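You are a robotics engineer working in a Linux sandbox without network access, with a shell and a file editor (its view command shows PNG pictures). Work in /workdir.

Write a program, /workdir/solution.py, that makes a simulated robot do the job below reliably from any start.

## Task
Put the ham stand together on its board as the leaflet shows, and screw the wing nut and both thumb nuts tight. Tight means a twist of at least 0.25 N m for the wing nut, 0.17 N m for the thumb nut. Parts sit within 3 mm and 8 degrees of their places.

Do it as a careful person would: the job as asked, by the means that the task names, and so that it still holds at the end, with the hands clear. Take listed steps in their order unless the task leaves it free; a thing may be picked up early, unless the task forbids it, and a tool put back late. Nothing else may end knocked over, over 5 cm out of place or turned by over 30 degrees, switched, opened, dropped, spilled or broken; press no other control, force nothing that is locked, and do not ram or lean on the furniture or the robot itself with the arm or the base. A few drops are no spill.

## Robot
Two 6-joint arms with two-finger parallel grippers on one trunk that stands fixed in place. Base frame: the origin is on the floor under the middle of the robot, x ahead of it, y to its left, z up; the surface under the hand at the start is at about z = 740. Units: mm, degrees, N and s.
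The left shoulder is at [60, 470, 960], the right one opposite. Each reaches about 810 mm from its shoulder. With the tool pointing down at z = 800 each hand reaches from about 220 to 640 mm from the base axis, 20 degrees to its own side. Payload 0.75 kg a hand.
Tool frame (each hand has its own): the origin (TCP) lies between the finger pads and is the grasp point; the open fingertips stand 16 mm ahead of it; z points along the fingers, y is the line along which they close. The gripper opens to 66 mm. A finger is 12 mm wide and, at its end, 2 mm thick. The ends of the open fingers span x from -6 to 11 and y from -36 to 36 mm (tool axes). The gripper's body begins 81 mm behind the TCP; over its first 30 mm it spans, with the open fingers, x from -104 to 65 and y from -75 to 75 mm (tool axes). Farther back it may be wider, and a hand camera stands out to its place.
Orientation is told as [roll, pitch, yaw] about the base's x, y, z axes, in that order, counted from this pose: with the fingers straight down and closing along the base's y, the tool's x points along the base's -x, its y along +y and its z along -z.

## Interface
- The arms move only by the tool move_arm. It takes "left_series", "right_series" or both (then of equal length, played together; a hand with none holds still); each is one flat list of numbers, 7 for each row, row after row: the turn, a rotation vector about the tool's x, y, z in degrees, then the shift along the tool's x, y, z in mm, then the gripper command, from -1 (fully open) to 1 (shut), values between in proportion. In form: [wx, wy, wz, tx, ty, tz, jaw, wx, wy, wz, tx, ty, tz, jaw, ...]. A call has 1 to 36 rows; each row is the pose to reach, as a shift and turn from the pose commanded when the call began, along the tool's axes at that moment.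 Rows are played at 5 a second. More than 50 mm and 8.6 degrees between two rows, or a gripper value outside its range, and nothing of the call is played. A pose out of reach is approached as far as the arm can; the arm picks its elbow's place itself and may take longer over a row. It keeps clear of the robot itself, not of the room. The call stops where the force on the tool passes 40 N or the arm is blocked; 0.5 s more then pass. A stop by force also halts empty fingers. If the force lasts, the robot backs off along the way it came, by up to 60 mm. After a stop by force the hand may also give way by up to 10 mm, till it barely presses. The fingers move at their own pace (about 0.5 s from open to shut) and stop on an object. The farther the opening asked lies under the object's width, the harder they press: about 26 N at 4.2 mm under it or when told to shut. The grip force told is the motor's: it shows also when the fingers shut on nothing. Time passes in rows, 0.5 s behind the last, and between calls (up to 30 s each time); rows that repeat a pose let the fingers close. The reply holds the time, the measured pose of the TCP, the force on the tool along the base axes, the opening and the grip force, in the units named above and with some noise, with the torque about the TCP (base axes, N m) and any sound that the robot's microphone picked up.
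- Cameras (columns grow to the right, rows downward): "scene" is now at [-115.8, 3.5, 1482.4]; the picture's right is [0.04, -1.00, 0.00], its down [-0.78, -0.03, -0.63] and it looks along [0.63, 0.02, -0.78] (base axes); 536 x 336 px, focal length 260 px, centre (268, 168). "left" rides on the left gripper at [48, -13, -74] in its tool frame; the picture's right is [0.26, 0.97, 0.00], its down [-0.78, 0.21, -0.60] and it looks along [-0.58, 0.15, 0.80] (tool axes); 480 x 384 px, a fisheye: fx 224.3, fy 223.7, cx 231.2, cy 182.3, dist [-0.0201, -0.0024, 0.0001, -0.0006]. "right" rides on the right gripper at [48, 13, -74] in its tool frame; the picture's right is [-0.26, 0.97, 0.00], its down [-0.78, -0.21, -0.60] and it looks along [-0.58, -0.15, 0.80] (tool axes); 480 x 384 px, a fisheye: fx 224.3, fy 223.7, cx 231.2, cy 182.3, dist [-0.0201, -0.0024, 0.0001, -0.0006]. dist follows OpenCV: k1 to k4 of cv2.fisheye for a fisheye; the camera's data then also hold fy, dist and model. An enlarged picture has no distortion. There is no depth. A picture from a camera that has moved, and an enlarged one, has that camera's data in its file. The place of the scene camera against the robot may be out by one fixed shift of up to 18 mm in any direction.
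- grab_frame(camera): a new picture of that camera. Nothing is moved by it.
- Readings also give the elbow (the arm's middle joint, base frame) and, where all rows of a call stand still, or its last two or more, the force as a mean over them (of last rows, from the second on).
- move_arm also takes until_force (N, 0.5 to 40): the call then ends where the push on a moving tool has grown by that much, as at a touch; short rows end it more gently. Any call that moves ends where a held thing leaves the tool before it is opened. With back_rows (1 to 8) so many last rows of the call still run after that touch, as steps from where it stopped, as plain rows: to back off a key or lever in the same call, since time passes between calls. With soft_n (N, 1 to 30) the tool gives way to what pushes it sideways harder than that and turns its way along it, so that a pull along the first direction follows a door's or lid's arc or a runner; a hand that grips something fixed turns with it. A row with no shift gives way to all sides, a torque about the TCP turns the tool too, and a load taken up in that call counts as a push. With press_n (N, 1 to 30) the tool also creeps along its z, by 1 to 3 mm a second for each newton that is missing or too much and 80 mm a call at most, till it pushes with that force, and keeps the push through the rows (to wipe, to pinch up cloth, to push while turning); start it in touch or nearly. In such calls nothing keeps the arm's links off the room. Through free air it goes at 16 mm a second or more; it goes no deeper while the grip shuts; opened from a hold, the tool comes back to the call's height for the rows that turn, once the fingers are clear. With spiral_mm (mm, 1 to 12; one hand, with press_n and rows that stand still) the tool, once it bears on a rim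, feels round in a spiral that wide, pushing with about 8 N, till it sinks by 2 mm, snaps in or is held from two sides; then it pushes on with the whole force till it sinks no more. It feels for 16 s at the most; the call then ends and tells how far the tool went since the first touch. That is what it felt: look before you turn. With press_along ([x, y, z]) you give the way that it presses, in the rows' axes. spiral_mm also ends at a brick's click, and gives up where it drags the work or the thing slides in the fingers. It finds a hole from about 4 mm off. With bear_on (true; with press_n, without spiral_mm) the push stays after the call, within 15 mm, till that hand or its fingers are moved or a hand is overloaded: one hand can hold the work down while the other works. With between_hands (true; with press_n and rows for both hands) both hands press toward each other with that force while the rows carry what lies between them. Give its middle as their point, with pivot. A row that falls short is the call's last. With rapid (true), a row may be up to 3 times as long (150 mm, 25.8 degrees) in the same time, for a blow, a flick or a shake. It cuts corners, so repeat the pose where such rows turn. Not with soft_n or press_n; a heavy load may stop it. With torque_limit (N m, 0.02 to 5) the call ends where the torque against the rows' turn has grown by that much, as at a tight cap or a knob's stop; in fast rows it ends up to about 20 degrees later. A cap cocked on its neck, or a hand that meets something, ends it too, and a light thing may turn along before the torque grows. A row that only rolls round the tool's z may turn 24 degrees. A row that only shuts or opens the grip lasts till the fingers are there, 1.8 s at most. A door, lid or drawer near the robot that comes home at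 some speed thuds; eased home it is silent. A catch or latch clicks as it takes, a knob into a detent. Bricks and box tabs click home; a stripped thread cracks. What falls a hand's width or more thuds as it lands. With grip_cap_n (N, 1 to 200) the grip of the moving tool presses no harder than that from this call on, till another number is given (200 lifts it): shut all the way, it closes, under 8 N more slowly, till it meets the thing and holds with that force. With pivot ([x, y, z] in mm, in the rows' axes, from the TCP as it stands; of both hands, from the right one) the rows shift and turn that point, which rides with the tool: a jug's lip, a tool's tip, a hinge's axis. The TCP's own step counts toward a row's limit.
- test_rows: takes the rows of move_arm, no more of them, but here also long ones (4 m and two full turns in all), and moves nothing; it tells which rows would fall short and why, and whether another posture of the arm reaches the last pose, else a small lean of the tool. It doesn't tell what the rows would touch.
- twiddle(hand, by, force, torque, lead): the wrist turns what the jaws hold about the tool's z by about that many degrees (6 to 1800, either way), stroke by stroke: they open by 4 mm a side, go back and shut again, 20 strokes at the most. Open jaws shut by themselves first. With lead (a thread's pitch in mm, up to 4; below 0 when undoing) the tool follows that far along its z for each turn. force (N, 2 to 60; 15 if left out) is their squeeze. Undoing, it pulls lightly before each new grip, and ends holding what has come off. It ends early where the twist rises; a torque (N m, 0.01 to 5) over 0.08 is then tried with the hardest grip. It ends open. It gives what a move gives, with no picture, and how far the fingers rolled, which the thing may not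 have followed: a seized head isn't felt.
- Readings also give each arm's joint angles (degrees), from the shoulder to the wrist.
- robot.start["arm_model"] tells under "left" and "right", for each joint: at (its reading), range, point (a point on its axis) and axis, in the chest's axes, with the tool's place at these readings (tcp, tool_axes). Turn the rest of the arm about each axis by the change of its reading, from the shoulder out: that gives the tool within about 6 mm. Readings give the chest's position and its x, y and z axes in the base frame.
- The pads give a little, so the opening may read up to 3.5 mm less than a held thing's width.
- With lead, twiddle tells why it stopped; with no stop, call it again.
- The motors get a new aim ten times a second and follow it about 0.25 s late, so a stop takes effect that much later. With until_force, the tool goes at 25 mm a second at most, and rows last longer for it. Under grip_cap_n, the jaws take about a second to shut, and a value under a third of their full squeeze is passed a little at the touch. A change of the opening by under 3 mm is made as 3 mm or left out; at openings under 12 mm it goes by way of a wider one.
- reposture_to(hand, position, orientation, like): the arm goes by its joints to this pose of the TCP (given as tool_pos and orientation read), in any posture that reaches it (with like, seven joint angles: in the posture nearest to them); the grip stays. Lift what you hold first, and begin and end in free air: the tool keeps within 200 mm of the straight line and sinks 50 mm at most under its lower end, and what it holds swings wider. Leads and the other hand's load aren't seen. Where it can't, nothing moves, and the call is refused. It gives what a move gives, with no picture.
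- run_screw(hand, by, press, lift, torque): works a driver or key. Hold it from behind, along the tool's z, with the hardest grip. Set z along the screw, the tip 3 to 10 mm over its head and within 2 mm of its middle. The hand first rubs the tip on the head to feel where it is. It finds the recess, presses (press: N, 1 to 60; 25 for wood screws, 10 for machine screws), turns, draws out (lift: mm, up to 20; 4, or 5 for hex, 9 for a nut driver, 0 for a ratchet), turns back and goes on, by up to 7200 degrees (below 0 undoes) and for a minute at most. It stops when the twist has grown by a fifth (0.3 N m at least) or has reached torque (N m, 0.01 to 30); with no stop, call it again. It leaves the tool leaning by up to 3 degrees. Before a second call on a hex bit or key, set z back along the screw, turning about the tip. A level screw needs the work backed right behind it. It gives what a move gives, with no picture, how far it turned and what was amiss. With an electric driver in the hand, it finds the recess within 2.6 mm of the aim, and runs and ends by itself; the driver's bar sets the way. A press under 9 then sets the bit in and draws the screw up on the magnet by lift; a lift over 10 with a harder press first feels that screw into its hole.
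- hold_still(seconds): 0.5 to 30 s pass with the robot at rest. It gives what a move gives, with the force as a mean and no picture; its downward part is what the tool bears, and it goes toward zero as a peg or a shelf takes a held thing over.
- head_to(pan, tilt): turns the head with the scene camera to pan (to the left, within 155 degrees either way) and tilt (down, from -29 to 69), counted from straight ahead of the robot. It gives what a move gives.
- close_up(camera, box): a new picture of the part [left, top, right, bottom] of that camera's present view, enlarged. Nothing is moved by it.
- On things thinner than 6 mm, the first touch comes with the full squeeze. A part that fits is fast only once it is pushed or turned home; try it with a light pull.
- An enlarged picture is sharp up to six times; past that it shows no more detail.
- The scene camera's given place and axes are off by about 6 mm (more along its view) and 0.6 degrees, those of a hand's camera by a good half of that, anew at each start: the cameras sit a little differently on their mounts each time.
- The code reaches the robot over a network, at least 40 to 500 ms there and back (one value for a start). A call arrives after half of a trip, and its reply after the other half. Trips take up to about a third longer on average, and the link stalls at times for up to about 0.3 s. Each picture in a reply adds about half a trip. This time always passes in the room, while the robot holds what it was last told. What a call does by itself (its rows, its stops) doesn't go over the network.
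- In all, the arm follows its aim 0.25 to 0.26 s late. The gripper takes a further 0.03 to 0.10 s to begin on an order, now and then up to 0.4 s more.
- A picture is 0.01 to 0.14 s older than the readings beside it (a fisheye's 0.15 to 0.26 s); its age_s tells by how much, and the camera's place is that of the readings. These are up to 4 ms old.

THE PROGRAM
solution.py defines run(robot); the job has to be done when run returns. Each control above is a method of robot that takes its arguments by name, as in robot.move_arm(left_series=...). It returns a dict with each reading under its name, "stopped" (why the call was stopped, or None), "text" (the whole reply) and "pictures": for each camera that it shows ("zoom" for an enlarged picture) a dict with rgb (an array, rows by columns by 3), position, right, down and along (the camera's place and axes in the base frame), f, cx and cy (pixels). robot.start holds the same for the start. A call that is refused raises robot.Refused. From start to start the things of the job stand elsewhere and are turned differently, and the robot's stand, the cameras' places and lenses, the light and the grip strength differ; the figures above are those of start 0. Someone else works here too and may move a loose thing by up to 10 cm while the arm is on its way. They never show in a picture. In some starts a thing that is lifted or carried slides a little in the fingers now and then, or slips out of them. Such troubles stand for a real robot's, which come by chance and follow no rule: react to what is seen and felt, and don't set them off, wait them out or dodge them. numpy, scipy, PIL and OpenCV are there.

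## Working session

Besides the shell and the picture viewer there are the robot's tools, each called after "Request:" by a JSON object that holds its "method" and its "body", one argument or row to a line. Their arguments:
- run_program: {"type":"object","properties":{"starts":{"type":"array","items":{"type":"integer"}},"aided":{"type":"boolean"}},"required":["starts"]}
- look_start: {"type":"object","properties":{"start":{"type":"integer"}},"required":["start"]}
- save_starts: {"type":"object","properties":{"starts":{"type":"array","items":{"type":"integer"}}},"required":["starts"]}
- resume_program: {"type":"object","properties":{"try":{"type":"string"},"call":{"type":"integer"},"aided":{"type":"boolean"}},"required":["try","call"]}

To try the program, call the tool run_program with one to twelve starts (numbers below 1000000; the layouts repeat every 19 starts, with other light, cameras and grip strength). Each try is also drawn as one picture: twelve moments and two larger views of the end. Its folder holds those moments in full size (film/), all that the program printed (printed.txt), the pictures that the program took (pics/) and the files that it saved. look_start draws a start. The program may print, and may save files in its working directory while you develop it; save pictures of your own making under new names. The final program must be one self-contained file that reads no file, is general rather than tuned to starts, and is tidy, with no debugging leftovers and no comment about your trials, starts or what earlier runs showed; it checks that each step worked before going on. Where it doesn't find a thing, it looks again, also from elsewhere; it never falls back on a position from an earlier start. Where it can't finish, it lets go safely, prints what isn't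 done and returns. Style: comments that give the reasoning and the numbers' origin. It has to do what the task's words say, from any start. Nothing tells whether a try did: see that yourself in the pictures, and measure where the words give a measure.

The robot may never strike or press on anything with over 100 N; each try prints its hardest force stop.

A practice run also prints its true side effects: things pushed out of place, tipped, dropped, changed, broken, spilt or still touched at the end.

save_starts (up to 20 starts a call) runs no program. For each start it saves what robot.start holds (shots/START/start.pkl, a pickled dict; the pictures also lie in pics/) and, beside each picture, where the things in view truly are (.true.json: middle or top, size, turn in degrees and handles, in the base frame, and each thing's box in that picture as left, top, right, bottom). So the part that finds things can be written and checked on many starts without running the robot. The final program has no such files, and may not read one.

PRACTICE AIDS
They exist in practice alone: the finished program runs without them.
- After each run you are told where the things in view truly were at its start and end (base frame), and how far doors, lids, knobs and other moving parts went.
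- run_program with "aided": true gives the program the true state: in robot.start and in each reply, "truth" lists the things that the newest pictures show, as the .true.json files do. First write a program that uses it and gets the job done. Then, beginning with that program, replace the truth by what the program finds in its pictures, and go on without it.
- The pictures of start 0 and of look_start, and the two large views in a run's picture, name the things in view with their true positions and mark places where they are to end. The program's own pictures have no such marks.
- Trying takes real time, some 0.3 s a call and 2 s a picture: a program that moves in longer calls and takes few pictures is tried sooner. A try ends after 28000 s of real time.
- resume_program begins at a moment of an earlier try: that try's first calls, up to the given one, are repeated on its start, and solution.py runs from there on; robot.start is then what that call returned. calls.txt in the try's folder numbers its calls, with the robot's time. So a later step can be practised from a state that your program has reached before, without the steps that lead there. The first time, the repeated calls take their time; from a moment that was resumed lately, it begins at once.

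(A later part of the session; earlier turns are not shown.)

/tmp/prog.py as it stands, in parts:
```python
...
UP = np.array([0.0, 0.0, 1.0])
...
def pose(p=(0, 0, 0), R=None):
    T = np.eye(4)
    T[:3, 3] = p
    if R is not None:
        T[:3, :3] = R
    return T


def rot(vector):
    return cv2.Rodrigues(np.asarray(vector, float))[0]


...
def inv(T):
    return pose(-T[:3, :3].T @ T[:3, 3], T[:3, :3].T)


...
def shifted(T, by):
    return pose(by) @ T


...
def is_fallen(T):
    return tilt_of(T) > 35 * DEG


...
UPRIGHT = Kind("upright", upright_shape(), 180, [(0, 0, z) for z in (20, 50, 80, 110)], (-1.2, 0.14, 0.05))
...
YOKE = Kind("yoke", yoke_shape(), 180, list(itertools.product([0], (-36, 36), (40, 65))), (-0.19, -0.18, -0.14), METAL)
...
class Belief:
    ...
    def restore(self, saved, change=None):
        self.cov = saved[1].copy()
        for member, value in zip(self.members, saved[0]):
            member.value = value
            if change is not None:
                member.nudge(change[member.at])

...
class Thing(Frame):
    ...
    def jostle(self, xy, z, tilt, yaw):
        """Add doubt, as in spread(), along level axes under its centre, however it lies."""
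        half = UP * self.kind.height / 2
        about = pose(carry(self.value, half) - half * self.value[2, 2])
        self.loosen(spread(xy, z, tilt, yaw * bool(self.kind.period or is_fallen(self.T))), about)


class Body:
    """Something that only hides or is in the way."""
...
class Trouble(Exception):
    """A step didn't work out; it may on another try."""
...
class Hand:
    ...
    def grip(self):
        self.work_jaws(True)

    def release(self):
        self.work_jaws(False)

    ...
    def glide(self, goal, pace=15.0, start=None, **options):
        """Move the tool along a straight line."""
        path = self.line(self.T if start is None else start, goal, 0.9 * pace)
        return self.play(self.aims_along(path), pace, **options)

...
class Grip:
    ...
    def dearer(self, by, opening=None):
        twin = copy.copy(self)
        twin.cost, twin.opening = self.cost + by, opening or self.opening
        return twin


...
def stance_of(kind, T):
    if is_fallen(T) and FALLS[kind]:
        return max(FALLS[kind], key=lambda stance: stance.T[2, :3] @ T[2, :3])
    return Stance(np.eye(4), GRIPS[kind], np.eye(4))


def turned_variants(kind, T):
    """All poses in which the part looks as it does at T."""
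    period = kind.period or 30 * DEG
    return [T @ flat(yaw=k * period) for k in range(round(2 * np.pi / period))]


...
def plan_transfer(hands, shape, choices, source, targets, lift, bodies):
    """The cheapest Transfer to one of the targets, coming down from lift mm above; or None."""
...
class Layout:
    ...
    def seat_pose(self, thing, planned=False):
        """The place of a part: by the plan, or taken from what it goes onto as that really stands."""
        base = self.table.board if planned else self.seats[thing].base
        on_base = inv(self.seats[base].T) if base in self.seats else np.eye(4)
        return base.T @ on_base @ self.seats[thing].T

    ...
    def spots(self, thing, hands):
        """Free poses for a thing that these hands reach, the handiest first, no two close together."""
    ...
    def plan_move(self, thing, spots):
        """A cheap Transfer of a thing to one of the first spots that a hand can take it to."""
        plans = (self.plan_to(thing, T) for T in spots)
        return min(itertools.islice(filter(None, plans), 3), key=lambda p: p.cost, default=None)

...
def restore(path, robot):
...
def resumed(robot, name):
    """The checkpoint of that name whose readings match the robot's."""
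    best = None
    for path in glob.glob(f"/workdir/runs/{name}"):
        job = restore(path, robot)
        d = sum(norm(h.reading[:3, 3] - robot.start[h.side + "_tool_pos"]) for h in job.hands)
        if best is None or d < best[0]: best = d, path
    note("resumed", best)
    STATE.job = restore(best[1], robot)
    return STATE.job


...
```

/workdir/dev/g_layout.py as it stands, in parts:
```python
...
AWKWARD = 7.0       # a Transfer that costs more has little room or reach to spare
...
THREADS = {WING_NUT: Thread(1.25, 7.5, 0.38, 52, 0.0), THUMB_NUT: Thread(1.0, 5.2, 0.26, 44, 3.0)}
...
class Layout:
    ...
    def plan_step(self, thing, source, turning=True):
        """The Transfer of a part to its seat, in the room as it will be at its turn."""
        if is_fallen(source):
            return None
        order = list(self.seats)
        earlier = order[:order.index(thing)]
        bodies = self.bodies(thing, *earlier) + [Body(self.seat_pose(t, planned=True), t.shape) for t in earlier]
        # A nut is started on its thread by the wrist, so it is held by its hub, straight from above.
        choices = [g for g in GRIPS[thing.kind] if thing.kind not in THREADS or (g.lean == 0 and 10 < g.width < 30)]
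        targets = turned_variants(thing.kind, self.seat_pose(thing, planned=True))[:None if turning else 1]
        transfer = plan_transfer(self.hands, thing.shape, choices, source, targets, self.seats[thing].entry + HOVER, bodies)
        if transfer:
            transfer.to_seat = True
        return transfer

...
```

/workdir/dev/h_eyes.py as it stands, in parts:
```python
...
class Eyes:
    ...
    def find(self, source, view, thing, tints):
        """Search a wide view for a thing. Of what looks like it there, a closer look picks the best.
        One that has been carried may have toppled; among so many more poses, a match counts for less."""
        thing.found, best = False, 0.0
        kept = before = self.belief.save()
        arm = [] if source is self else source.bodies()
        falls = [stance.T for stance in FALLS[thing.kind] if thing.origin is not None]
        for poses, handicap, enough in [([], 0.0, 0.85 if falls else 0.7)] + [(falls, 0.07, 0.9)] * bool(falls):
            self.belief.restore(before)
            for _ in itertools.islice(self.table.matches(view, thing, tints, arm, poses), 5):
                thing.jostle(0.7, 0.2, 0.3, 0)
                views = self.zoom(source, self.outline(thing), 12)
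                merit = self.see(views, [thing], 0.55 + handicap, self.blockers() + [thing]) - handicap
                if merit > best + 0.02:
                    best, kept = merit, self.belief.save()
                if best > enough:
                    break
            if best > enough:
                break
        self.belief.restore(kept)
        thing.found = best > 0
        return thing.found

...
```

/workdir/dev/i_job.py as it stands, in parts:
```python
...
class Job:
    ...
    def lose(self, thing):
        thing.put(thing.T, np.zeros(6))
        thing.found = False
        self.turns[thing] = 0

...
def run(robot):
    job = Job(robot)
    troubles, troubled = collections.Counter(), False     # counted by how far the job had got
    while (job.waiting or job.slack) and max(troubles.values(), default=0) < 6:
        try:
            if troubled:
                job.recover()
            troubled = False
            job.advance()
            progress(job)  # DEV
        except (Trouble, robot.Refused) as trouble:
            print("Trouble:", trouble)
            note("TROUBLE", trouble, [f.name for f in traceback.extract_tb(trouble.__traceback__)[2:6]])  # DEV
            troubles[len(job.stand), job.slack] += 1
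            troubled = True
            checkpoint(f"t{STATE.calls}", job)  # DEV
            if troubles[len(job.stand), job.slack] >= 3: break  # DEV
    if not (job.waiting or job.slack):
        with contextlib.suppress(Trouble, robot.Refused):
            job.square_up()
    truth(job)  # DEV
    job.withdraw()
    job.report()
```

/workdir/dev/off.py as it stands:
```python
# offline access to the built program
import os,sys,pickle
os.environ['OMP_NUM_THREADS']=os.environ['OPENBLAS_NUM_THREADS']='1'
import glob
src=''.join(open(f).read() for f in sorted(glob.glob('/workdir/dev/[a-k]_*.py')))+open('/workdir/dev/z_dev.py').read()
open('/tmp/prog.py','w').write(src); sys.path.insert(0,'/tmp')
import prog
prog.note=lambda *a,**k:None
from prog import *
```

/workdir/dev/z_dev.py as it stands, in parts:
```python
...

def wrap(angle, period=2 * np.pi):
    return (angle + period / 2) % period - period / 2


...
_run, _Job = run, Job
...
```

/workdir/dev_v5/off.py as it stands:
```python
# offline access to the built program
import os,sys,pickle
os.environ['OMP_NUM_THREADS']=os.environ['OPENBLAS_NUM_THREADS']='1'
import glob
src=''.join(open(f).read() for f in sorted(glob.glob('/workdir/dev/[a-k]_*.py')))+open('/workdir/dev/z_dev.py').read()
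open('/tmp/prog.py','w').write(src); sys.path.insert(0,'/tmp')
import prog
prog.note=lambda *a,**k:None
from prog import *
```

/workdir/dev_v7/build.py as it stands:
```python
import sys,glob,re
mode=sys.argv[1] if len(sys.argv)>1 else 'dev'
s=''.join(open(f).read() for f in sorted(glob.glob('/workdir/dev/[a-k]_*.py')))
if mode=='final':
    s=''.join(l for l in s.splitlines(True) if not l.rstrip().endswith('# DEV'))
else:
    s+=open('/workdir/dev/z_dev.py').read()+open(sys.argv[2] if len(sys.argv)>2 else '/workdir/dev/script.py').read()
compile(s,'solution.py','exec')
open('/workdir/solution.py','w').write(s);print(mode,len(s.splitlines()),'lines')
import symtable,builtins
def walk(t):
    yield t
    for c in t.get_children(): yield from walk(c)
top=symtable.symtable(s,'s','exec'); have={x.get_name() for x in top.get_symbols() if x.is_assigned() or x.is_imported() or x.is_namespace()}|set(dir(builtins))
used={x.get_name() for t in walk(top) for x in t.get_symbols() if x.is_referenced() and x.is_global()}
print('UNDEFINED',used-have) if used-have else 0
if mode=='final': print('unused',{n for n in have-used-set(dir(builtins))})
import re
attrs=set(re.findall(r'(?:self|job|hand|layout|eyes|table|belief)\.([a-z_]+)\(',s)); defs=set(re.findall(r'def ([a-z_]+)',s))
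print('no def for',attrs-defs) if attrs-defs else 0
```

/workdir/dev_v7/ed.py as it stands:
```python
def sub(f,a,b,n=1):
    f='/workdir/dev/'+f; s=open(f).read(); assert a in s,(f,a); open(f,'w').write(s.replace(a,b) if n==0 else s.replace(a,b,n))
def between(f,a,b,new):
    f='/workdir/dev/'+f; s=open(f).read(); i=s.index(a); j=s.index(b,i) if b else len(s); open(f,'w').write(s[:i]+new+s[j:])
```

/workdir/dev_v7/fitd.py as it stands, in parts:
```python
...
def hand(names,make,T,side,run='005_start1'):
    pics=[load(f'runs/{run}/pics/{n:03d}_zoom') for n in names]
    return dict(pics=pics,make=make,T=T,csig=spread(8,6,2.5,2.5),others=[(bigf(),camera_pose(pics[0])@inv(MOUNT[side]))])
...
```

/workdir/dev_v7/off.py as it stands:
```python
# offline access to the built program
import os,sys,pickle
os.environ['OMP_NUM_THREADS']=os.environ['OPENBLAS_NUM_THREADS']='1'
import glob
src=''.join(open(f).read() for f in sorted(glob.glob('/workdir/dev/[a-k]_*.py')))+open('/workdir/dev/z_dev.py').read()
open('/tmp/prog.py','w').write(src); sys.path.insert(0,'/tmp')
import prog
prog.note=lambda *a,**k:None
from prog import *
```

```bash
cd /workdir/dev; cat > t35.py <<'EOF'
from off import *
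import time
np.set_printoptions(precision=1,suppress=True,linewidth=200)
for f in sys.argv[1:]:
    job=restore('/workdir/runs/'+f,None); L=job.layout; y=job.table.yoke
    for h in job.hands:
        t0=time.time(); p=L.plan_move(y, L.spots(y,[h])); print(f,h.side,p and (p.hand.side,p.grip.lean,p.cost,p.rest[:3,3]), round(time.time()-t0))
    st=stance_of(y.kind,y.T)
    order = list(L.seats); earlier = order[:order.index(y)]
    bodies = L.bodies(y, *earlier) + [Body(L.seat_pose(t, planned=True), t.shape) for t in earlier]
    p=plan_transfer(job.hands,y.shape,st.grips,y.T,turned_variants(y.kind,L.seat_pose(y,planned=True)),30,bodies)
    print('direct',p and (p.hand.side,p.grip.lean,p.cost,(p.target@p.grip.pose)[:3,2],(p.target@p.grip.pose)[:3,0]))
EOF
python3 t35.py 036_start4/ck_f237.pkl 036_start5/ck_f255.pkl $(cd ../runs; for s in 0 2 3 6 9 10 15; do ls 036_start$s/ck_f*.pkl | sort -V | head -1; done)
```

```text
036_start4/ck_f237.pkl left None 1
036_start4/ck_f237.pkl right None 1
direct ('right', 0, np.float64(3.6657089715225135), array([-0.,  1.,  0.]), array([-0.,  0., -1.]))
036_start5/ck_f255.pkl left None 1
036_start5/ck_f255.pkl right None 1
direct ('right', 12, np.float64(5.885183746555861), array([-0. ,  1. ,  0.2]), array([ 0. , -0.2,  1. ]))
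036_start0/ck_f149.pkl left ('right', 45, np.float64(6.10833448171886), array([490., 120., 740.])) 1
036_start0/ck_f149.pkl right ('right', 30, np.float64(1.8638282536487711), array([ 490., -165.,  740.])) 1
direct ('right', 30, np.float64(1.8681132838072947), array([-0. ,  0.5, -0.9]), array([-0. ,  0.9,  0.5]))
036_start2/ck_f139.pkl left ('right', 30, np.float64(3.5126713214702465), array([490.,  75., 740.])) 2
036_start2/ck_f139.pkl right ('right', 30, np.float64(1.8517625823883754), array([ 505., -555.,  740.])) 1
direct ('right', 30, np.float64(1.8675335462007903), array([-0. ,  0.5, -0.9]), array([-0. ,  0.9,  0.5]))
036_start3/ck_f154.pkl left None 1
036_start3/ck_f154.pkl right None 1
direct None
036_start6/ck_f135.pkl left ('right', 34, np.float64(6.3059039915740485), array([460., -30., 740.])) 1
036_start6/ck_f135.pkl right ('right', 24, np.float64(3.4234737273652596), array([ 520., -390.,  740.])) 0
direct ('right', 12, np.float64(1.6441265020527207), array([-0. ,  1. , -0.2]), array([ 0. , -0.2, -1. ]))
036_start9/ck_f134.pkl left None 1
036_start9/ck_f134.pkl right ('right', 30, np.float64(1.863274749823468), array([ 610., -540.,  740.])) 1
direct ('right', 30, np.float64(2.2879580285132217), array([-0. ,  0.5, -0.9]), array([-0. ,  0.9,  0.5]))
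036_start10/ck_f156.pkl left ('right', 44, np.float64(6.1667509802316065), array([460.,  75., 740.])) 1
036_start10/ck_f156.pkl right ('right', 24, np.float64(4.400987618014791), array([ 460., -555.,  740.])) 0
direct ('right', 12, np.float64(2.215516481358614), array([-0.1,  1. , -0.2]), array([ 0. , -0.2, -1. ]))
036_start15/ck_f141.pkl left None 1
036_start15/ck_f141.pkl right None 2
direct ('right', 0, np.float64(1.804638865369431), array([-0.1,  1. ,  0. ]), array([-0.,  0., -1.]))
```

```bash
cd /workdir/dev; python3 - <<'EOF'
from ed import *
between('g_layout.py','''        if is_fallen(source):
            return None''','''        order = list''','')
between('g_layout.py','''        # A nut is started on its thread by the wrist''','''        targets = turned_variants(thing.kind, self.seat_pose''','''        stance = stance_of(thing.kind, source)
        if is_fallen(source):   # the grips that would stand it up, with a level tool, are a last resort
            choices = [g.dearer(2 * AWKWARD) for g in stance.grips if thing.kind in (YOKE, UPRIGHT)]
        else:                   # a nut is started on its thread by the wrist, so it is held by its hub, straight from above
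            choices = [g for g in stance.grips if thing.kind not in THREADS or (g.lean == 0 and 10 < g.width < 30)]
''')
sub('h_eyes.py','''                thing.jostle(0.7, 0.2, 0.3, 0)
''','''                thing.jostle(*((2, 4, 6, 3) if poses else (0.7, 0.2, 0.3, 0)))
''')
sub('i_job.py','>= 3: break  # DEV','>= LIMIT: break  # DEV')
sub('z_dev.py','def wrap(','LIMIT = 3\n\n\ndef wrap(')
EOF
cat > s_drop.py <<'EOF'


LIMIT = 6


def script(robot):
    seed = int(abs(robot.start["left_tool_pos"][1]) * 10)
    rng = np.random.default_rng(seed)
    fetch, hop, done = Job.fetch, Layout.plan_hop, []

    def dropping(job, thing, tr):
        fetch(job, thing, tr)
        if thing.kind is YOKE and not done:
            done.append(1)
            hand = tr.hand
            T = shifted(thing.T, np.r_[rng.normal(0, 9, 2), rng.uniform(0, 15)]) @ pose(R=rot(np.radians((0, rng.choice([-6, 6]), 0))))
            hand.glide(T @ inv(thing.value), 8.0)
            hand.release()
            hand.glide(hand.T @ pose(UP * -30), 8.0)
            hand.held = None
            job.lose(thing)
            raise Trouble("INJECTED DROP" + (" direct" if seed % 2 else ""))

    def no_hop(layout, thing):
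        return None if thing.kind is YOKE and is_fallen(thing.T) and seed % 2 and layout.plan_step(thing, thing.T) else hop(layout, thing)

    Job.fetch, Layout.plan_hop = dropping, no_hop
    _run(robot)
EOF
python3 build.py dev s_drop.py; cat t13.py | head -60
```

```text
dev 2724 lines
# dry run of Job.advance over the layouts
from off import *
import time
np.set_printoptions(precision=0,suppress=True,linewidth=200)
class R: pass
def desc(t): return f"{t.hand.side[0]}{t.grip.lean}w{t.grip.width}{'n' if t.grip.opening==t.grip.width+8 and t.grip.width<58 else ''}c{t.cost:.0f}"
def make(n):
    Ts,C,P=pickle.load(open(f'/tmp/found{n}.pkl','rb'));robot=R();robot.start=pickle.load(open(f'/workdir/shots/{n}/start.pkl','rb'))
    prog.Eyes.__init__=lambda *a:None
    job=Job(robot);cam=Frame(job.belief,C,spread(1,1,.1,.1));v=View(P,cam);tb=job.table
    for t,T in zip(tb.things,Ts): t.value=T;t.found=True
    tb.board.value[2,3]=TABLE_Z
    tb.map_ground(v,tb.tints(v))
    for h in job.hands: h.take_reading(pose((250,560*h.sign,1100),DOWN)); h.trusted=True
    return job,v
def dry(n,shake=0):
    job,v=make(n);tb,L=job.table,job.layout;out=[];t0=time.time();rng=np.random.default_rng(shake)
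    def follow(h,way): h.take_reading(chain(h.shoulder,way[-1])[-1])
    Hand.follow=follow
    def lift(h,d): h.take_reading(shifted(h.T,UP*d)); out.append('^') if d==45 else 0
    Hand.lift=lift
    def fetch(thing,tr):
        h,g=tr.hand,tr.grip;out.append(f"{thing.name[:3]}:{desc(tr)}"+('' if tr.to_seat else f'{tr.target[:3,3]}'))
        job.park(job.other(h));h.opening=h.width=g.opening;h.transfer=tr
        job.travel(h,shifted(g.onto(thing.T),UP*(g.rise+LOOK_HEIGHT)));h.take_reading(shifted(thing.T@g.pose,UP*35))
        thing.put(inv(g.pose),np.zeros(6),h);h.held=thing;h.width=g.width;h.shut=True;job.ready.discard(thing)
        if tr.to_seat: thing.turn(-yaw_of(inv(L.seat_pose(thing,planned=True))@tr.target))
    def let(h,T,parent=None):
        th=h.held;h.held=None;h.take_reading(shifted(T@inv(th.value),UP*(h.transfer.grip.rise+15)));th.put(inv(parent.T)@T if parent else T,np.zeros(6),parent);h.opening=h.width=h.transfer.grip.opening;h.shut=False
    def set_down(h):
        job.travel(h,shifted(h.transfer.target,UP*35)@inv(h.held.value));let(h,shifted(h.transfer.target,rng.normal(0,2,3)*(1,1,0)*bool(shake)))
    def fit(h):
        th=h.held;job.bring(h);let(h,L.seat_pose(th),L.seats[th].base);job.stand.append(th)
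        if th.kind in THREADS:
            T=job.turning_pose(h,th);m=min(joint_margin(joint_angles(h.shoulder,shifted(T,UP*z))) for z in(0,25))/DEG
            if m<8: out.append(f'MARGIN{m:.0f}')
    def drag():
        d=L.plan_drag()
        if not d: raise Trouble('drag NONE')
        g=L.way.pop(0);out.append('drag:'+'+'.join(map(desc,d))+f'{g[:2,3]}{yaw_of(g)/DEG:.0f}')
        for tr in d:
            tr.hand.opening=tr.hand.width=tr.grip.opening;job.travel(tr.hand,shifted(tb.board.T@tr.grip.pose,UP*(tr.grip.rise+LOOK_HEIGHT)))
        tb.board.value=g@(flat(*rng.normal(0,3,2),0,rng.normal(0,.7*DEG)) if shake else np.eye(4))
        for tr in d: tr.hand.take_reading(shifted(tb.board.T@tr.grip.pose,UP*35))
    job.draw_near=lambda t:None; job.eyes.look_at=lambda *a:0
    job.fetch,job.set_down,job.fit,job.drag_board,job.watch=fetch,set_down,fit,drag,lambda h:0
    L.plan_board();job.oriented=True
    try:
        for _ in range(60):
            if len(job.stand)==10: break
            job.advance()
        else: out.append('LOOP')
    except Trouble as e: out.append(f'TROUBLE {e}')
    print(n,f'{time.time()-t0:.0f}s',*out,flush=True)
    return job,v
if __name__=='__main__':
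    for n in sys.argv[2:]: dry(int(n),int(sys.argv[1]))
```

Request:
{"method": "run_program", "body": {
  "starts": [110,111,112,113,114,115,116,117,118,119,120,121],
  "aided": true
}}

```text
start 110: the program ran to its end; ended at 1884 s after 1047 calls; force stops 0; side effects: none; picture: runs/037_start110/film.png
truly, at the start (base frame, mm): ham stand board middle [504.0, 35.0, 844.0], turned -95.0 degrees; hip cradle middle [515.0, -353.0, 765.0], turned -57.0 degrees; drip dish middle [504.0, 337.0, 756.0], turned -88.0 degrees; dark upright middle [504.0, 482.0, 822.0], turned -88.0 degrees; stand arm middle [406.0, 419.0, 756.0], turned -88.0 degrees; hoof yoke middle [493.0, -255.0, 800.0], turned -90.0 degrees; clamp bar middle [326.0, -336.0, 746.0], turned -77.0 degrees; wing nut middle [494.0, 409.0, 756.0], turned -34.0 degrees; thumb nut middle [388.0, -228.0, 752.0], turned -148.0 degrees; thumb nut middle [459.0, -464.0, 746.0], turned -175.0 degrees; upright tray middle [456.0, 410.0, 746.0], turned -88.0 degrees; yoke tray middle [468.0, -330.0, 753.0], turned -90.0 degrees
truly, at the end (base frame, mm): ham stand board middle [365.0, 48.0, 844.0], turned -85.0 degrees; hip cradle middle [377.0, -101.0, 789.0], turned 95.0 degrees; drip dish middle [362.0, 58.0, 780.0], turned -145.0 degrees; dark upright middle [351.0, 212.0, 846.0], turned 95.0 degrees; stand arm middle [352.0, 198.0, 920.0], turned -86.0 degrees; hoof yoke middle [358.0, 128.0, 964.0], turned -87.0 degrees; clamp bar middle [357.0, 129.0, 998.0], turned 3.0 degrees; wing nut middle [351.0, 212.0, 940.0], turned 55.0 degrees; thumb nut middle [322.0, 126.0, 1010.0], turned -74.0 degrees; thumb nut middle [394.0, 130.0, 1010.0], turned -86.0 degrees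; upright tray middle [456.0, 410.0, 746.0], turned -88.0 degrees
truly, parts that move: right hall console drawer slides from 0 (shut) to 125 (open) mm: 0 at the start, 0 to 0 on the way, 0 at the end
Trouble: stopped in row 1 (right hand): the held thing left the tool; the commanded pose is now the measured one
Trouble: INJECTED DROP direct
Trouble: stopped in row 7 (right hand): the held thing left the tool; the commanded pose is now the measured one
The ham stand is put together and its nuts are tight.
end 1047 calls 1880.50 s 3686 real

start 111: the program ran to its end; ended at 1931 s after 953 calls; force stops 0; side effects: none; picture: runs/037_start111/film.png
truly, at the start (base frame, mm): ham stand board middle [511.0, -7.0, 844.0], turned -87.0 degrees; hip cradle middle [501.0, -427.0, 765.0], turned -89.0 degrees; drip dish middle [500.0, 352.0, 756.0], turned -21.0 degrees; dark upright middle [518.0, 430.0, 822.0], turned -90.0 degrees; stand arm middle [418.0, 370.0, 756.0], turned -90.0 degrees; hoof yoke middle [490.0, -302.0, 800.0], turned -89.0 degrees; clamp bar middle [316.0, -266.0, 746.0], turned -108.0 degrees; wing nut middle [583.0, 388.0, 750.0], turned -84.0 degrees; thumb nut middle [405.0, -469.0, 752.0], turned -89.0 degrees; upright tray middle [468.0, 360.0, 746.0], turned -90.0 degrees; yoke tray middle [466.0, -378.0, 753.0], turned -89.0 degrees
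truly, at the end (base frame, mm): ham stand board middle [354.0, 15.0, 844.0], turned -87.0 degrees; hip cradle middle [362.0, -135.0, 789.0], turned 93.0 degrees; drip dish middle [354.0, 24.0, 780.0], turned -109.0 degrees; dark upright middle [345.0, 179.0, 846.0], turned 93.0 degrees; stand arm middle [346.0, 165.0, 920.0], turned -87.0 degrees; hoof yoke middle [350.0, 95.0, 964.0], turned 92.0 degrees; clamp bar middle [350.0, 95.0, 998.0], turned -177.0 degrees; wing nut middle [345.0, 180.0, 940.0], turned 49.0 degrees; thumb nut middle [314.0, 94.0, 1010.0], turned -4.0 degrees; thumb nut middle [386.0, 97.0, 1010.0], turned -47.0 degrees; bundle of envelopes middle [310.0, 850.0, 807.0], turned 80.0 degrees; coin middle [100.0, 848.0, 809.0], turned 80.0 degrees
truly, parts that move: right hall console drawer slides from 0 (shut) to 125 (open) mm: 0 at the start, 0 to 0 on the way, 0 at the end
Trouble: INJECTED DROP
The ham stand is put together and its nuts are tight.
end 953 calls 1926.30 s 3637 real

start 112: the program ran to its end; ended at 1672 s after 943 calls; force stops 0; side effects: none; picture: runs/037_start112/film.png
truly, at the start (base frame, mm): ham stand board middle [472.0, -66.0, 844.0], turned -92.0 degrees; hip cradle middle [422.0, -443.0, 765.0], turned 2.0 degrees; drip dish middle [423.0, 229.0, 756.0], turned -93.0 degrees; dark upright middle [439.0, 357.0, 822.0], turned -173.0 degrees; stand arm middle [332.0, 318.0, 756.0], turned -93.0 degrees; hoof yoke middle [443.0, -355.0, 800.0], turned -90.0 degrees; clamp bar middle [275.0, -381.0, 746.0], turned -84.0 degrees; wing nut middle [431.0, 298.0, 756.0], turned -93.0 degrees; thumb nut middle [549.0, -376.0, 746.0], turned -22.0 degrees; thumb nut middle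 [450.0, -533.0, 752.0], turned -116.0 degrees; yoke tray middle [418.0, -430.0, 753.0], turned -90.0 degrees; upright tray middle [382.0, 306.0, 746.0], turned -93.0 degrees; ham stand leaflet middle [699.0, -60.0, 873.0], turned -88.0 degrees
truly, at the end (base frame, mm): ham stand board middle [298.0, -37.0, 844.0], turned -93.0 degrees; hip cradle middle [290.0, -187.0, 789.0], turned 88.0 degrees; drip dish middle [298.0, -26.0, 780.0], turned -154.0 degrees; dark upright middle [305.0, 127.0, 846.0], turned -92.0 degrees; stand arm middle [305.0, 113.0, 920.0], turned -92.0 degrees; hoof yoke middle [302.0, 43.0, 964.0], turned 85.0 degrees; clamp bar middle [303.0, 42.0, 998.0], turned 174.0 degrees; wing nut middle [305.0, 128.0, 940.0], turned 38.0 degrees; thumb nut middle [267.0, 46.0, 1010.0], turned 176.0 degrees; thumb nut middle [338.0, 39.0, 1010.0], turned 120.0 degrees; bundle of envelopes middle [260.0, 800.0, 807.0], turned 80.0 degrees; yoke tray middle [417.0, -431.0, 753.0], turned -90.0 degrees; snake plant middle [490.0, 830.0, 1050.0], turned 0.0 degrees; right hall console drawer middle [346.0, 770.0, 712.0], slid to 0.0 (shut 0.0, open 125.0)
truly, parts that move: right hall console drawer slides from 0 (shut) to 125 (open) mm: 0 at the start, 0 to 0 on the way, 0 at the end
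Trouble: INJECTED DROP
Trouble: something is in the way
Trouble: the yoke is out of sight
Trouble: the clamp bar is out of sight
The ham stand is put together and its nuts are tight.
end 943 calls 1667.80 s 3416 real

start 113: the program ran to its end; ended at 2107 s after 1033 calls; force stops 0; side effects: none; picture: runs/037_start113/film.png
truly, at the start (base frame, mm): ham stand board middle [413.0, 86.0, 844.0], turned -95.0 degrees; hip cradle middle [399.0, -319.0, 765.0], turned 80.0 degrees; drip dish middle [390.0, 375.0, 756.0], turned -157.0 degrees; dark upright middle [394.0, 537.0, 822.0], turned 86.0 degrees; stand arm middle [318.0, 470.0, 756.0], turned -90.0 degrees; hoof yoke middle [387.0, -226.0, 800.0], turned -95.0 degrees; clamp bar middle [292.0, -242.0, 752.0], turned -95.0 degrees; wing nut middle [454.0, 415.0, 756.0], turned 103.0 degrees; thumb nut middle [270.0, -324.0, 752.0], turned 161.0 degrees; thumb nut middle [285.0, -382.0, 752.0], turned -95.0 degrees; upright tray middle [368.0, 460.0, 746.0], turned -90.0 degrees; yoke tray middle [355.0, -298.0, 753.0], turned -95.0 degrees; yellow t-shirt middle [641.0, 568.0, 777.0], its own corners (two of the hem, then the upper outer ends) [[638.0, 572.0, 769.0], [647.0, 563.0, 746.0], [662.0, 637.0, 746.0], [652.0, 488.0, 766.0]], the middle of its top edge [703.0, 572.0, 750.0], 21% lying open; ham stand leaflet middle [684.0, 14.0, 873.0], turned -78.0 degrees; white wash basket middle [648.0, 575.0, 780.0], turned 0.0 degrees
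truly, at the end (base frame, mm): ham stand board middle [310.0, 68.0, 844.0], turned -91.0 degrees; hip cradle middle [308.0, -81.0, 789.0], turned -90.0 degrees; drip dish middle [311.0, 79.0, 780.0], turned 114.0 degrees; dark upright middle [311.0, 233.0, 846.0], turned -90.0 degrees; stand arm middle [312.0, 219.0, 920.0], turned -91.0 degrees; hoof yoke middle [311.0, 149.0, 964.0], turned -92.0 degrees; clamp bar middle [310.0, 149.0, 998.0], turned 180.0 degrees; wing nut middle [311.0, 233.0, 940.0], turned 51.0 degrees; thumb nut middle [347.0, 148.0, 1010.0], turned -10.0 degrees; thumb nut middle [275.0, 150.0, 1010.0], turned -47.0 degrees; upright tray middle [368.0, 460.0, 746.0], turned -90.0 degrees
truly, parts that move: right hall console drawer slides from 0 (shut) to 125 (open) mm: 0 at the start, 0 to 0 on the way, 0 at the end
Trouble: stopped in row 7 (left hand): the held thing left the tool; the commanded pose is now the measured one
Trouble: INJECTED DROP
Trouble: something is in the way
Trouble: the yoke is out of sight
Trouble: no hand can take the yoke to its place
The ham stand is put together and its nuts are tight.
end 1033 calls 2102.00 s 3961 real

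start 114: the program ran to its end; ended at 1146 s after 655 calls; force stops 0; side effects: none; picture: runs/037_start114/film.png
truly, at the start (base frame, mm): ham stand board middle [524.0, -22.0, 844.0], turned -89.0 degrees; hip cradle middle [501.0, -389.0, 765.0], turned -91.0 degrees; drip dish middle [522.0, 312.0, 756.0], turned 92.0 degrees; dark upright middle [481.0, 446.0, 822.0], turned 76.0 degrees; stand arm middle [414.0, 368.0, 756.0], turned -86.0 degrees; hoof yoke middle [493.0, -315.0, 800.0], turned -90.0 degrees; clamp bar middle [318.0, -270.0, 746.0], turned -117.0 degrees; wing nut middle [489.0, 383.0, 756.0], turned 114.0 degrees; thumb nut middle [338.0, -369.0, 746.0], turned 136.0 degrees; thumb nut middle [486.0, -464.0, 752.0], turned -86.0 degrees; upright tray middle [465.0, 362.0, 746.0], turned -86.0 degrees; yoke tray middle [468.0, -390.0, 753.0], turned -90.0 degrees
truly, at the end (base frame, mm): ham stand board middle [343.0, 5.0, 844.0], turned -88.0 degrees; hip cradle middle [350.0, -145.0, 789.0], turned 92.0 degrees; drip dish middle [344.0, 14.0, 780.0], turned -27.0 degrees; dark upright middle [338.0, 170.0, 846.0], turned -88.0 degrees; stand arm middle [337.0, 155.0, 920.0], turned -88.0 degrees; hoof yoke middle [444.0, -238.0, 767.0], turned 6.0 degrees; clamp bar middle [457.0, 301.0, 752.0], turned -88.0 degrees; wing nut middle [337.0, 170.0, 940.0], turned 47.0 degrees; thumb nut middle [452.0, 437.0, 752.0], turned 53.0 degrees; thumb nut middle [452.0, 391.0, 752.0], turned 69.0 degrees; bundle of envelopes middle [310.0, 850.0, 807.0], turned 80.0 degrees
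truly, parts that move: right hall console drawer slides from 0 (shut) to 125 (open) mm: 0 at the start, 0 to 0 on the way, 0 at the end
Trouble: INJECTED DROP
Trouble: the yoke is out of sight
Trouble: the yoke is out of sight
Trouble: the yoke is out of sight
Trouble: no hand can take the yoke to its place
Trouble: no hand can take the yoke to its place
Not done: the yoke isn't on the stand; the clamp bar isn't on the stand; the thumb nut isn't on the stand; the thumb nut isn't on the stand
end 655 calls 1144.70 s 2140 real

start 115: the program ran to its end; ended at 1170 s after 678 calls; force stops 0; side effects: none; picture: runs/037_start115/film.png
truly, at the start (base frame, mm): ham stand board middle [407.0, 99.0, 844.0], turned -88.0 degrees; hip cradle middle [392.0, -288.0, 765.0], turned 81.0 degrees; drip dish middle [413.0, 385.0, 756.0], turned -90.0 degrees; dark upright middle [418.0, 530.0, 822.0], turned -90.0 degrees; stand arm middle [318.0, 470.0, 756.0], turned -90.0 degrees; hoof yoke middle [393.0, -205.0, 800.0], turned -90.0 degrees; clamp bar middle [300.0, -230.0, 752.0], turned -90.0 degrees; wing nut middle [418.0, 455.0, 756.0], turned -90.0 degrees; thumb nut middle [481.0, -160.0, 746.0], turned 158.0 degrees; thumb nut middle [255.0, -372.0, 746.0], turned -147.0 degrees; upright tray middle [368.0, 460.0, 746.0], turned -90.0 degrees; yoke tray middle [368.0, -280.0, 753.0], turned -90.0 degrees; ham stand leaflet middle [686.0, 52.0, 873.0], turned -81.0 degrees
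truly, at the end (base frame, mm): ham stand board middle [322.0, 80.0, 844.0], turned -88.0 degrees; hip cradle middle [326.0, -71.0, 789.0], turned 92.0 degrees; drip dish middle [322.0, 90.0, 780.0], turned 122.0 degrees; dark upright middle [317.0, 245.0, 846.0], turned 92.0 degrees; stand arm middle [318.0, 229.0, 920.0], turned -88.0 degrees; hoof yoke middle [389.0, -139.0, 768.0], turned 26.0 degrees; clamp bar middle [463.0, 239.0, 746.0], turned -90.0 degrees; wing nut middle [317.0, 245.0, 940.0], turned -127.0 degrees; thumb nut middle [391.0, 418.0, 752.0], turned 158.0 degrees; thumb nut middle [507.0, 329.0, 746.0], turned 62.0 degrees; upright tray middle [368.0, 460.0, 746.0], turned -90.0 degrees
truly, parts that move: right hall console drawer slides from 0 (shut) to 125 (open) mm: 0 at the start, 0 to 0 on the way, 0 at the end
Trouble: INJECTED DROP
Trouble: no hand can take the yoke to its place
Trouble: no hand can take the yoke to its place
Trouble: no hand can take the yoke to its place
Trouble: no hand can take the yoke to its place
Trouble: no hand can take the yoke to its place
Not done: the yoke isn't on the stand; the clamp bar isn't on the stand; the thumb nut isn't on the stand; the thumb nut isn't on the stand
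end 678 calls 1168.60 s 2162 real

start 116: the program ran to its end; ended at 1931 s after 1090 calls; force stops 0; side effects: none; picture: runs/037_start116/film.png
truly, at the start (base frame, mm): ham stand board middle [517.0, -24.0, 844.0], turned -89.0 degrees; hip cradle middle [516.0, -437.0, 765.0], turned -32.0 degrees; drip dish middle [499.0, 278.0, 756.0], turned -173.0 degrees; dark upright middle [518.0, 430.0, 822.0], turned -90.0 degrees; stand arm middle [418.0, 370.0, 756.0], turned -90.0 degrees; hoof yoke middle [493.0, -305.0, 800.0], turned -90.0 degrees; clamp bar middle [323.0, -433.0, 746.0], turned -90.0 degrees; wing nut middle [582.0, 337.0, 753.0], turned 174.0 degrees; thumb nut middle [590.0, -276.0, 746.0], turned -178.0 degrees; thumb nut middle [396.0, -473.0, 752.0], turned -117.0 degrees; upright tray middle [468.0, 360.0, 746.0], turned -90.0 degrees
truly, at the end (base frame, mm): ham stand board middle [354.0, 12.0, 844.0], turned -88.0 degrees; hip cradle middle [359.0, -138.0, 789.0], turned -87.0 degrees; drip dish middle [355.0, 22.0, 780.0], turned 99.0 degrees; dark upright middle [347.0, 178.0, 846.0], turned 92.0 degrees; stand arm middle [348.0, 162.0, 920.0], turned -87.0 degrees; hoof yoke middle [352.0, 92.0, 964.0], turned 91.0 degrees; clamp bar middle [352.0, 92.0, 998.0], turned -179.0 degrees; wing nut middle [348.0, 177.0, 940.0], turned -130.0 degrees; thumb nut middle [316.0, 92.0, 1010.0], turned -168.0 degrees; thumb nut middle [388.0, 93.0, 1010.0], turned 73.0 degrees; bundle of envelopes middle [310.0, 850.0, 807.0], turned 80.0 degrees
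truly, parts that move: right hall console drawer slides from 0 (shut) to 125 (open) mm: 0 at the start, 0 to 0 on the way, 0 at the end
Trouble: something is in the way
Trouble: something is in the way
Trouble: the wing nut isn't where it was put
Trouble: the wing nut is out of sight
Trouble: the wing nut isn't in the hand as it should be
Trouble: INJECTED DROP
The ham stand is put together and its nuts are tight.
end 1090 calls 1927.30 s 3731 real

start 117: the program ran to its end; ended at 1805 s after 974 calls; force stops 0; side effects: none; picture: runs/037_start117/film.png
truly, at the start (base frame, mm): ham stand board middle [512.0, -5.0, 844.0], turned -92.0 degrees; hip cradle middle [522.0, -425.0, 765.0], turned -77.0 degrees; drip dish middle [478.0, 288.0, 756.0], turned -89.0 degrees; dark upright middle [488.0, 391.0, 822.0], turned -80.0 degrees; stand arm middle [382.0, 372.0, 756.0], turned -89.0 degrees; hoof yoke middle [485.0, -306.0, 800.0], turned -77.0 degrees; clamp bar middle [316.0, -282.0, 746.0], turned -98.0 degrees; wing nut middle [433.0, 358.0, 756.0], turned 116.0 degrees; thumb nut middle [313.0, -427.0, 746.0], turned -16.0 degrees; thumb nut middle [445.0, -452.0, 752.0], turned 87.0 degrees; upright tray middle [433.0, 362.0, 746.0], turned -89.0 degrees; yoke tray middle [477.0, -384.0, 753.0], turned -77.0 degrees
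truly, at the end (base frame, mm): ham stand board middle [344.0, 8.0, 844.0], turned -88.0 degrees; hip cradle middle [350.0, -141.0, 789.0], turned 92.0 degrees; drip dish middle [344.0, 18.0, 780.0], turned 123.0 degrees; dark upright middle [337.0, 172.0, 846.0], turned 92.0 degrees; stand arm middle [338.0, 157.0, 920.0], turned -88.0 degrees; hoof yoke middle [341.0, 87.0, 964.0], turned -89.0 degrees; clamp bar middle [340.0, 88.0, 998.0], turned -179.0 degrees; wing nut middle [337.0, 173.0, 940.0], turned 47.0 degrees; thumb nut middle [305.0, 87.0, 1010.0], turned 48.0 degrees; thumb nut middle [377.0, 87.0, 1010.0], turned 167.0 degrees; bundle of envelopes middle [310.0, 850.0, 807.0], turned 80.0 degrees; coin middle [100.0, 848.0, 809.0], turned 80.0 degrees; trinket dish middle [100.0, 870.0, 812.0], turned 0.0 degrees; upright tray middle [433.0, 362.0, 746.0], turned -89.0 degrees
truly, parts that move: right hall console drawer slides from 0 (shut) to 125 (open) mm: 0 at the start, 0 to 0 on the way, 0 at the end
Trouble: INJECTED DROP
Trouble: the yoke is out of sight
The ham stand is put together and its nuts are tight.
end 974 calls 1800.80 s 3433 real

start 118: the program ran to its end; ended at 1257 s after 658 calls; force stops 0; side effects: none; picture: runs/037_start118/film.png
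truly, at the start (base frame, mm): ham stand board middle [467.0, 96.0, 844.0], turned -94.0 degrees; hip cradle middle [548.0, -285.0, 759.0], turned 89.0 degrees; drip dish middle [463.0, 385.0, 756.0], turned -90.0 degrees; dark upright middle [468.0, 530.0, 822.0], turned -90.0 degrees; stand arm middle [368.0, 470.0, 756.0], turned -90.0 degrees; hoof yoke middle [430.0, -196.0, 800.0], turned -92.0 degrees; clamp bar middle [374.0, -252.0, 752.0], turned -174.0 degrees; wing nut middle [425.0, 453.0, 756.0], turned 156.0 degrees; thumb nut middle [420.0, -319.0, 752.0], turned 22.0 degrees; thumb nut middle [337.0, -357.0, 752.0], turned -92.0 degrees; upright tray middle [418.0, 460.0, 746.0], turned -90.0 degrees; yoke tray middle [402.0, -270.0, 753.0], turned -92.0 degrees
truly, at the end (base frame, mm): ham stand board middle [310.0, 93.0, 844.0], turned -89.0 degrees; hip cradle middle [312.0, -57.0, 789.0], turned 91.0 degrees; drip dish middle [310.0, 103.0, 780.0], turned 31.0 degrees; dark upright middle [308.0, 258.0, 846.0], turned 91.0 degrees; stand arm middle [309.0, 243.0, 920.0], turned -89.0 degrees; hoof yoke middle [400.0, -126.0, 761.0], turned 38.0 degrees; clamp bar middle [461.0, 240.0, 746.0], turned 180.0 degrees; wing nut middle [308.0, 258.0, 940.0], turned -125.0 degrees; thumb nut middle [436.0, 178.0, 746.0], turned 78.0 degrees; thumb nut middle [474.0, 284.0, 746.0], turned -97.0 degrees; upright tray middle [418.0, 460.0, 746.0], turned -90.0 degrees
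truly, parts that move: right hall console drawer slides from 0 (shut) to 125 (open) mm: 0 at the start, 0 to 0 on the way, 0 at the end
Trouble: INJECTED DROP
Trouble: the yoke is out of sight
Trouble: the yoke is out of sight
Trouble: the yoke is out of sight
Trouble: the yoke is out of sight
Trouble: the yoke is out of sight
Not done: the yoke isn't on the stand; the clamp bar isn't on the stand; the thumb nut isn't on the stand; the thumb nut isn't on the stand
end 658 calls 1255.40 s 2300 real

start 119: the program ran to its end; ended at 2104 s after 1022 calls; force stops 0; side effects: none; picture: runs/037_start119/film.png
truly, at the start (base frame, mm): ham stand board middle [508.0, 93.0, 844.0], turned -83.0 degrees; hip cradle middle [597.0, -285.0, 759.0], turned -73.0 degrees; drip dish middle [495.0, 385.0, 756.0], turned -90.0 degrees; dark upright middle [472.0, 543.0, 822.0], turned -58.0 degrees; stand arm middle [400.0, 471.0, 756.0], turned -90.0 degrees; hoof yoke middle [493.0, -205.0, 800.0], turned -90.0 degrees; clamp bar middle [325.0, -156.0, 746.0], turned 24.0 degrees; wing nut middle [382.0, 366.0, 756.0], turned -10.0 degrees; thumb nut middle [341.0, -286.0, 746.0], turned 72.0 degrees; upright tray middle [450.0, 461.0, 746.0], turned -90.0 degrees; yoke tray middle [468.0, -280.0, 753.0], turned -90.0 degrees
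truly, at the end (base frame, mm): ham stand board middle [352.0, 81.0, 844.0], turned -89.0 degrees; hip cradle middle [355.0, -69.0, 789.0], turned -90.0 degrees; drip dish middle [353.0, 90.0, 780.0], turned -89.0 degrees; dark upright middle [350.0, 245.0, 846.0], turned 91.0 degrees; stand arm middle [350.0, 231.0, 920.0], turned -89.0 degrees; hoof yoke middle [352.0, 161.0, 964.0], turned 89.0 degrees; clamp bar middle [351.0, 161.0, 998.0], turned -2.0 degrees; wing nut middle [350.0, 246.0, 940.0], turned 54.0 degrees; thumb nut middle [316.0, 161.0, 1010.0], turned 97.0 degrees; thumb nut middle [388.0, 160.0, 1010.0], turned -74.0 degrees; upright tray middle [452.0, 463.0, 746.0], turned -90.0 degrees
truly, parts that move: right hall console drawer slides from 0 (shut) to 125 (open) mm: 0 at the start, 0 to 0 on the way, 0 at the end
Trouble: INJECTED DROP direct
Trouble: the thumb nut is nowhere to be seen
The ham stand is put together and its nuts are tight.
end 1022 calls 2098.70 s 3862 real

start 120: the program ran to its end; ended at 1914 s after 963 calls; force stops 0; side effects: none; picture: runs/037_start120/film.png
truly, at the start (base frame, mm): ham stand board middle [415.0, 85.0, 844.0], turned -94.0 degrees; hip cradle middle [388.0, -338.0, 765.0], turned -91.0 degrees; drip dish middle [401.0, 390.0, 756.0], turned -88.0 degrees; dark upright middle [369.0, 538.0, 822.0], turned 46.0 degrees; stand arm middle [303.0, 471.0, 756.0], turned -88.0 degrees; hoof yoke middle [380.0, -213.0, 800.0], turned -91.0 degrees; clamp bar middle [499.0, -215.0, 746.0], turned -101.0 degrees; wing nut middle [385.0, 473.0, 756.0], turned 18.0 degrees; thumb nut middle [291.0, -322.0, 752.0], turned -91.0 degrees; thumb nut middle [274.0,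 -373.0, 752.0], turned -64.0 degrees; yoke tray middle [354.0, -288.0, 753.0], turned -91.0 degrees; ham stand leaflet middle [626.0, 88.0, 873.0], turned -87.0 degrees; upright tray middle [354.0, 463.0, 746.0], turned -88.0 degrees
truly, at the end (base frame, mm): ham stand board middle [307.0, 74.0, 844.0], turned -89.0 degrees; hip cradle middle [309.0, -75.0, 789.0], turned 91.0 degrees; drip dish middle [308.0, 83.0, 780.0], turned 2.0 degrees; dark upright middle [306.0, 239.0, 846.0], turned -89.0 degrees; stand arm middle [306.0, 223.0, 920.0], turned -90.0 degrees; hoof yoke middle [307.0, 153.0, 964.0], turned -91.0 degrees; clamp bar middle [306.0, 153.0, 998.0], turned -180.0 degrees; wing nut middle [305.0, 239.0, 940.0], turned 51.0 degrees; thumb nut middle [343.0, 152.0, 1010.0], turned 147.0 degrees; thumb nut middle [271.0, 153.0, 1010.0], turned -123.0 degrees; upright tray middle [354.0, 463.0, 746.0], turned -88.0 degrees
truly, parts that move: right hall console drawer slides from 0 (shut) to 125 (open) mm: 0 at the start, 0 to 0 on the way, 0 at the end
Trouble: INJECTED DROP direct
Trouble: the yoke is out of sight
Trouble: no hand can take the yoke to its place
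The ham stand is put together and its nuts are tight.
end 963 calls 1909.00 s 3764 real

start 121: the program ran to its end; ended at 1844 s after 960 calls; force stops 0; side effects: none; picture: runs/037_start121/film.png
truly, at the start (base frame, mm): ham stand board middle [449.0, -13.0, 844.0], turned -115.0 degrees; hip cradle middle [513.0, -403.0, 765.0], turned 80.0 degrees; drip dish middle [486.0, 274.0, 756.0], turned 106.0 degrees; dark upright middle [518.0, 430.0, 822.0], turned -90.0 degrees; stand arm middle [418.0, 370.0, 756.0], turned -90.0 degrees; hoof yoke middle [508.0, -311.0, 800.0], turned -85.0 degrees; clamp bar middle [418.0, -344.0, 752.0], turned -85.0 degrees; wing nut middle [525.0, 334.0, 756.0], turned -5.0 degrees; thumb nut middle [325.0, -384.0, 746.0], turned -79.0 degrees; thumb nut middle [436.0, -483.0, 752.0], turned -85.0 degrees; upright tray middle [468.0, 360.0, 746.0], turned -90.0 degrees; yoke tray middle [490.0, -388.0, 753.0], turned -85.0 degrees
truly, at the end (base frame, mm): ham stand board middle [347.0, 16.0, 844.0], turned -91.0 degrees; hip cradle middle [345.0, -134.0, 789.0], turned -91.0 degrees; drip dish middle [348.0, 25.0, 780.0], turned -14.0 degrees; dark upright middle [349.0, 181.0, 846.0], turned 90.0 degrees; stand arm middle [349.0, 165.0, 920.0], turned -90.0 degrees; hoof yoke middle [349.0, 96.0, 964.0], turned 87.0 degrees; clamp bar middle [349.0, 96.0, 998.0], turned -3.0 degrees; wing nut middle [349.0, 181.0, 940.0], turned 49.0 degrees; thumb nut middle [313.0, 97.0, 1010.0], turned -64.0 degrees; thumb nut middle [385.0, 94.0, 1010.0], turned 76.0 degrees; bundle of envelopes middle [310.0, 850.0, 807.0], turned 80.0 degrees
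truly, parts that move: right hall console drawer slides from 0 (shut) to 125 (open) mm: 0 at the start, 0 to 0 on the way, 0 at the end
Trouble: stopped in row 4 (left hand): the held thing left the tool; the commanded pose is now the measured one
Trouble: INJECTED DROP
The ham stand is put together and its nuts are tight.
end 960 calls 1839.60 s 3601 real
```

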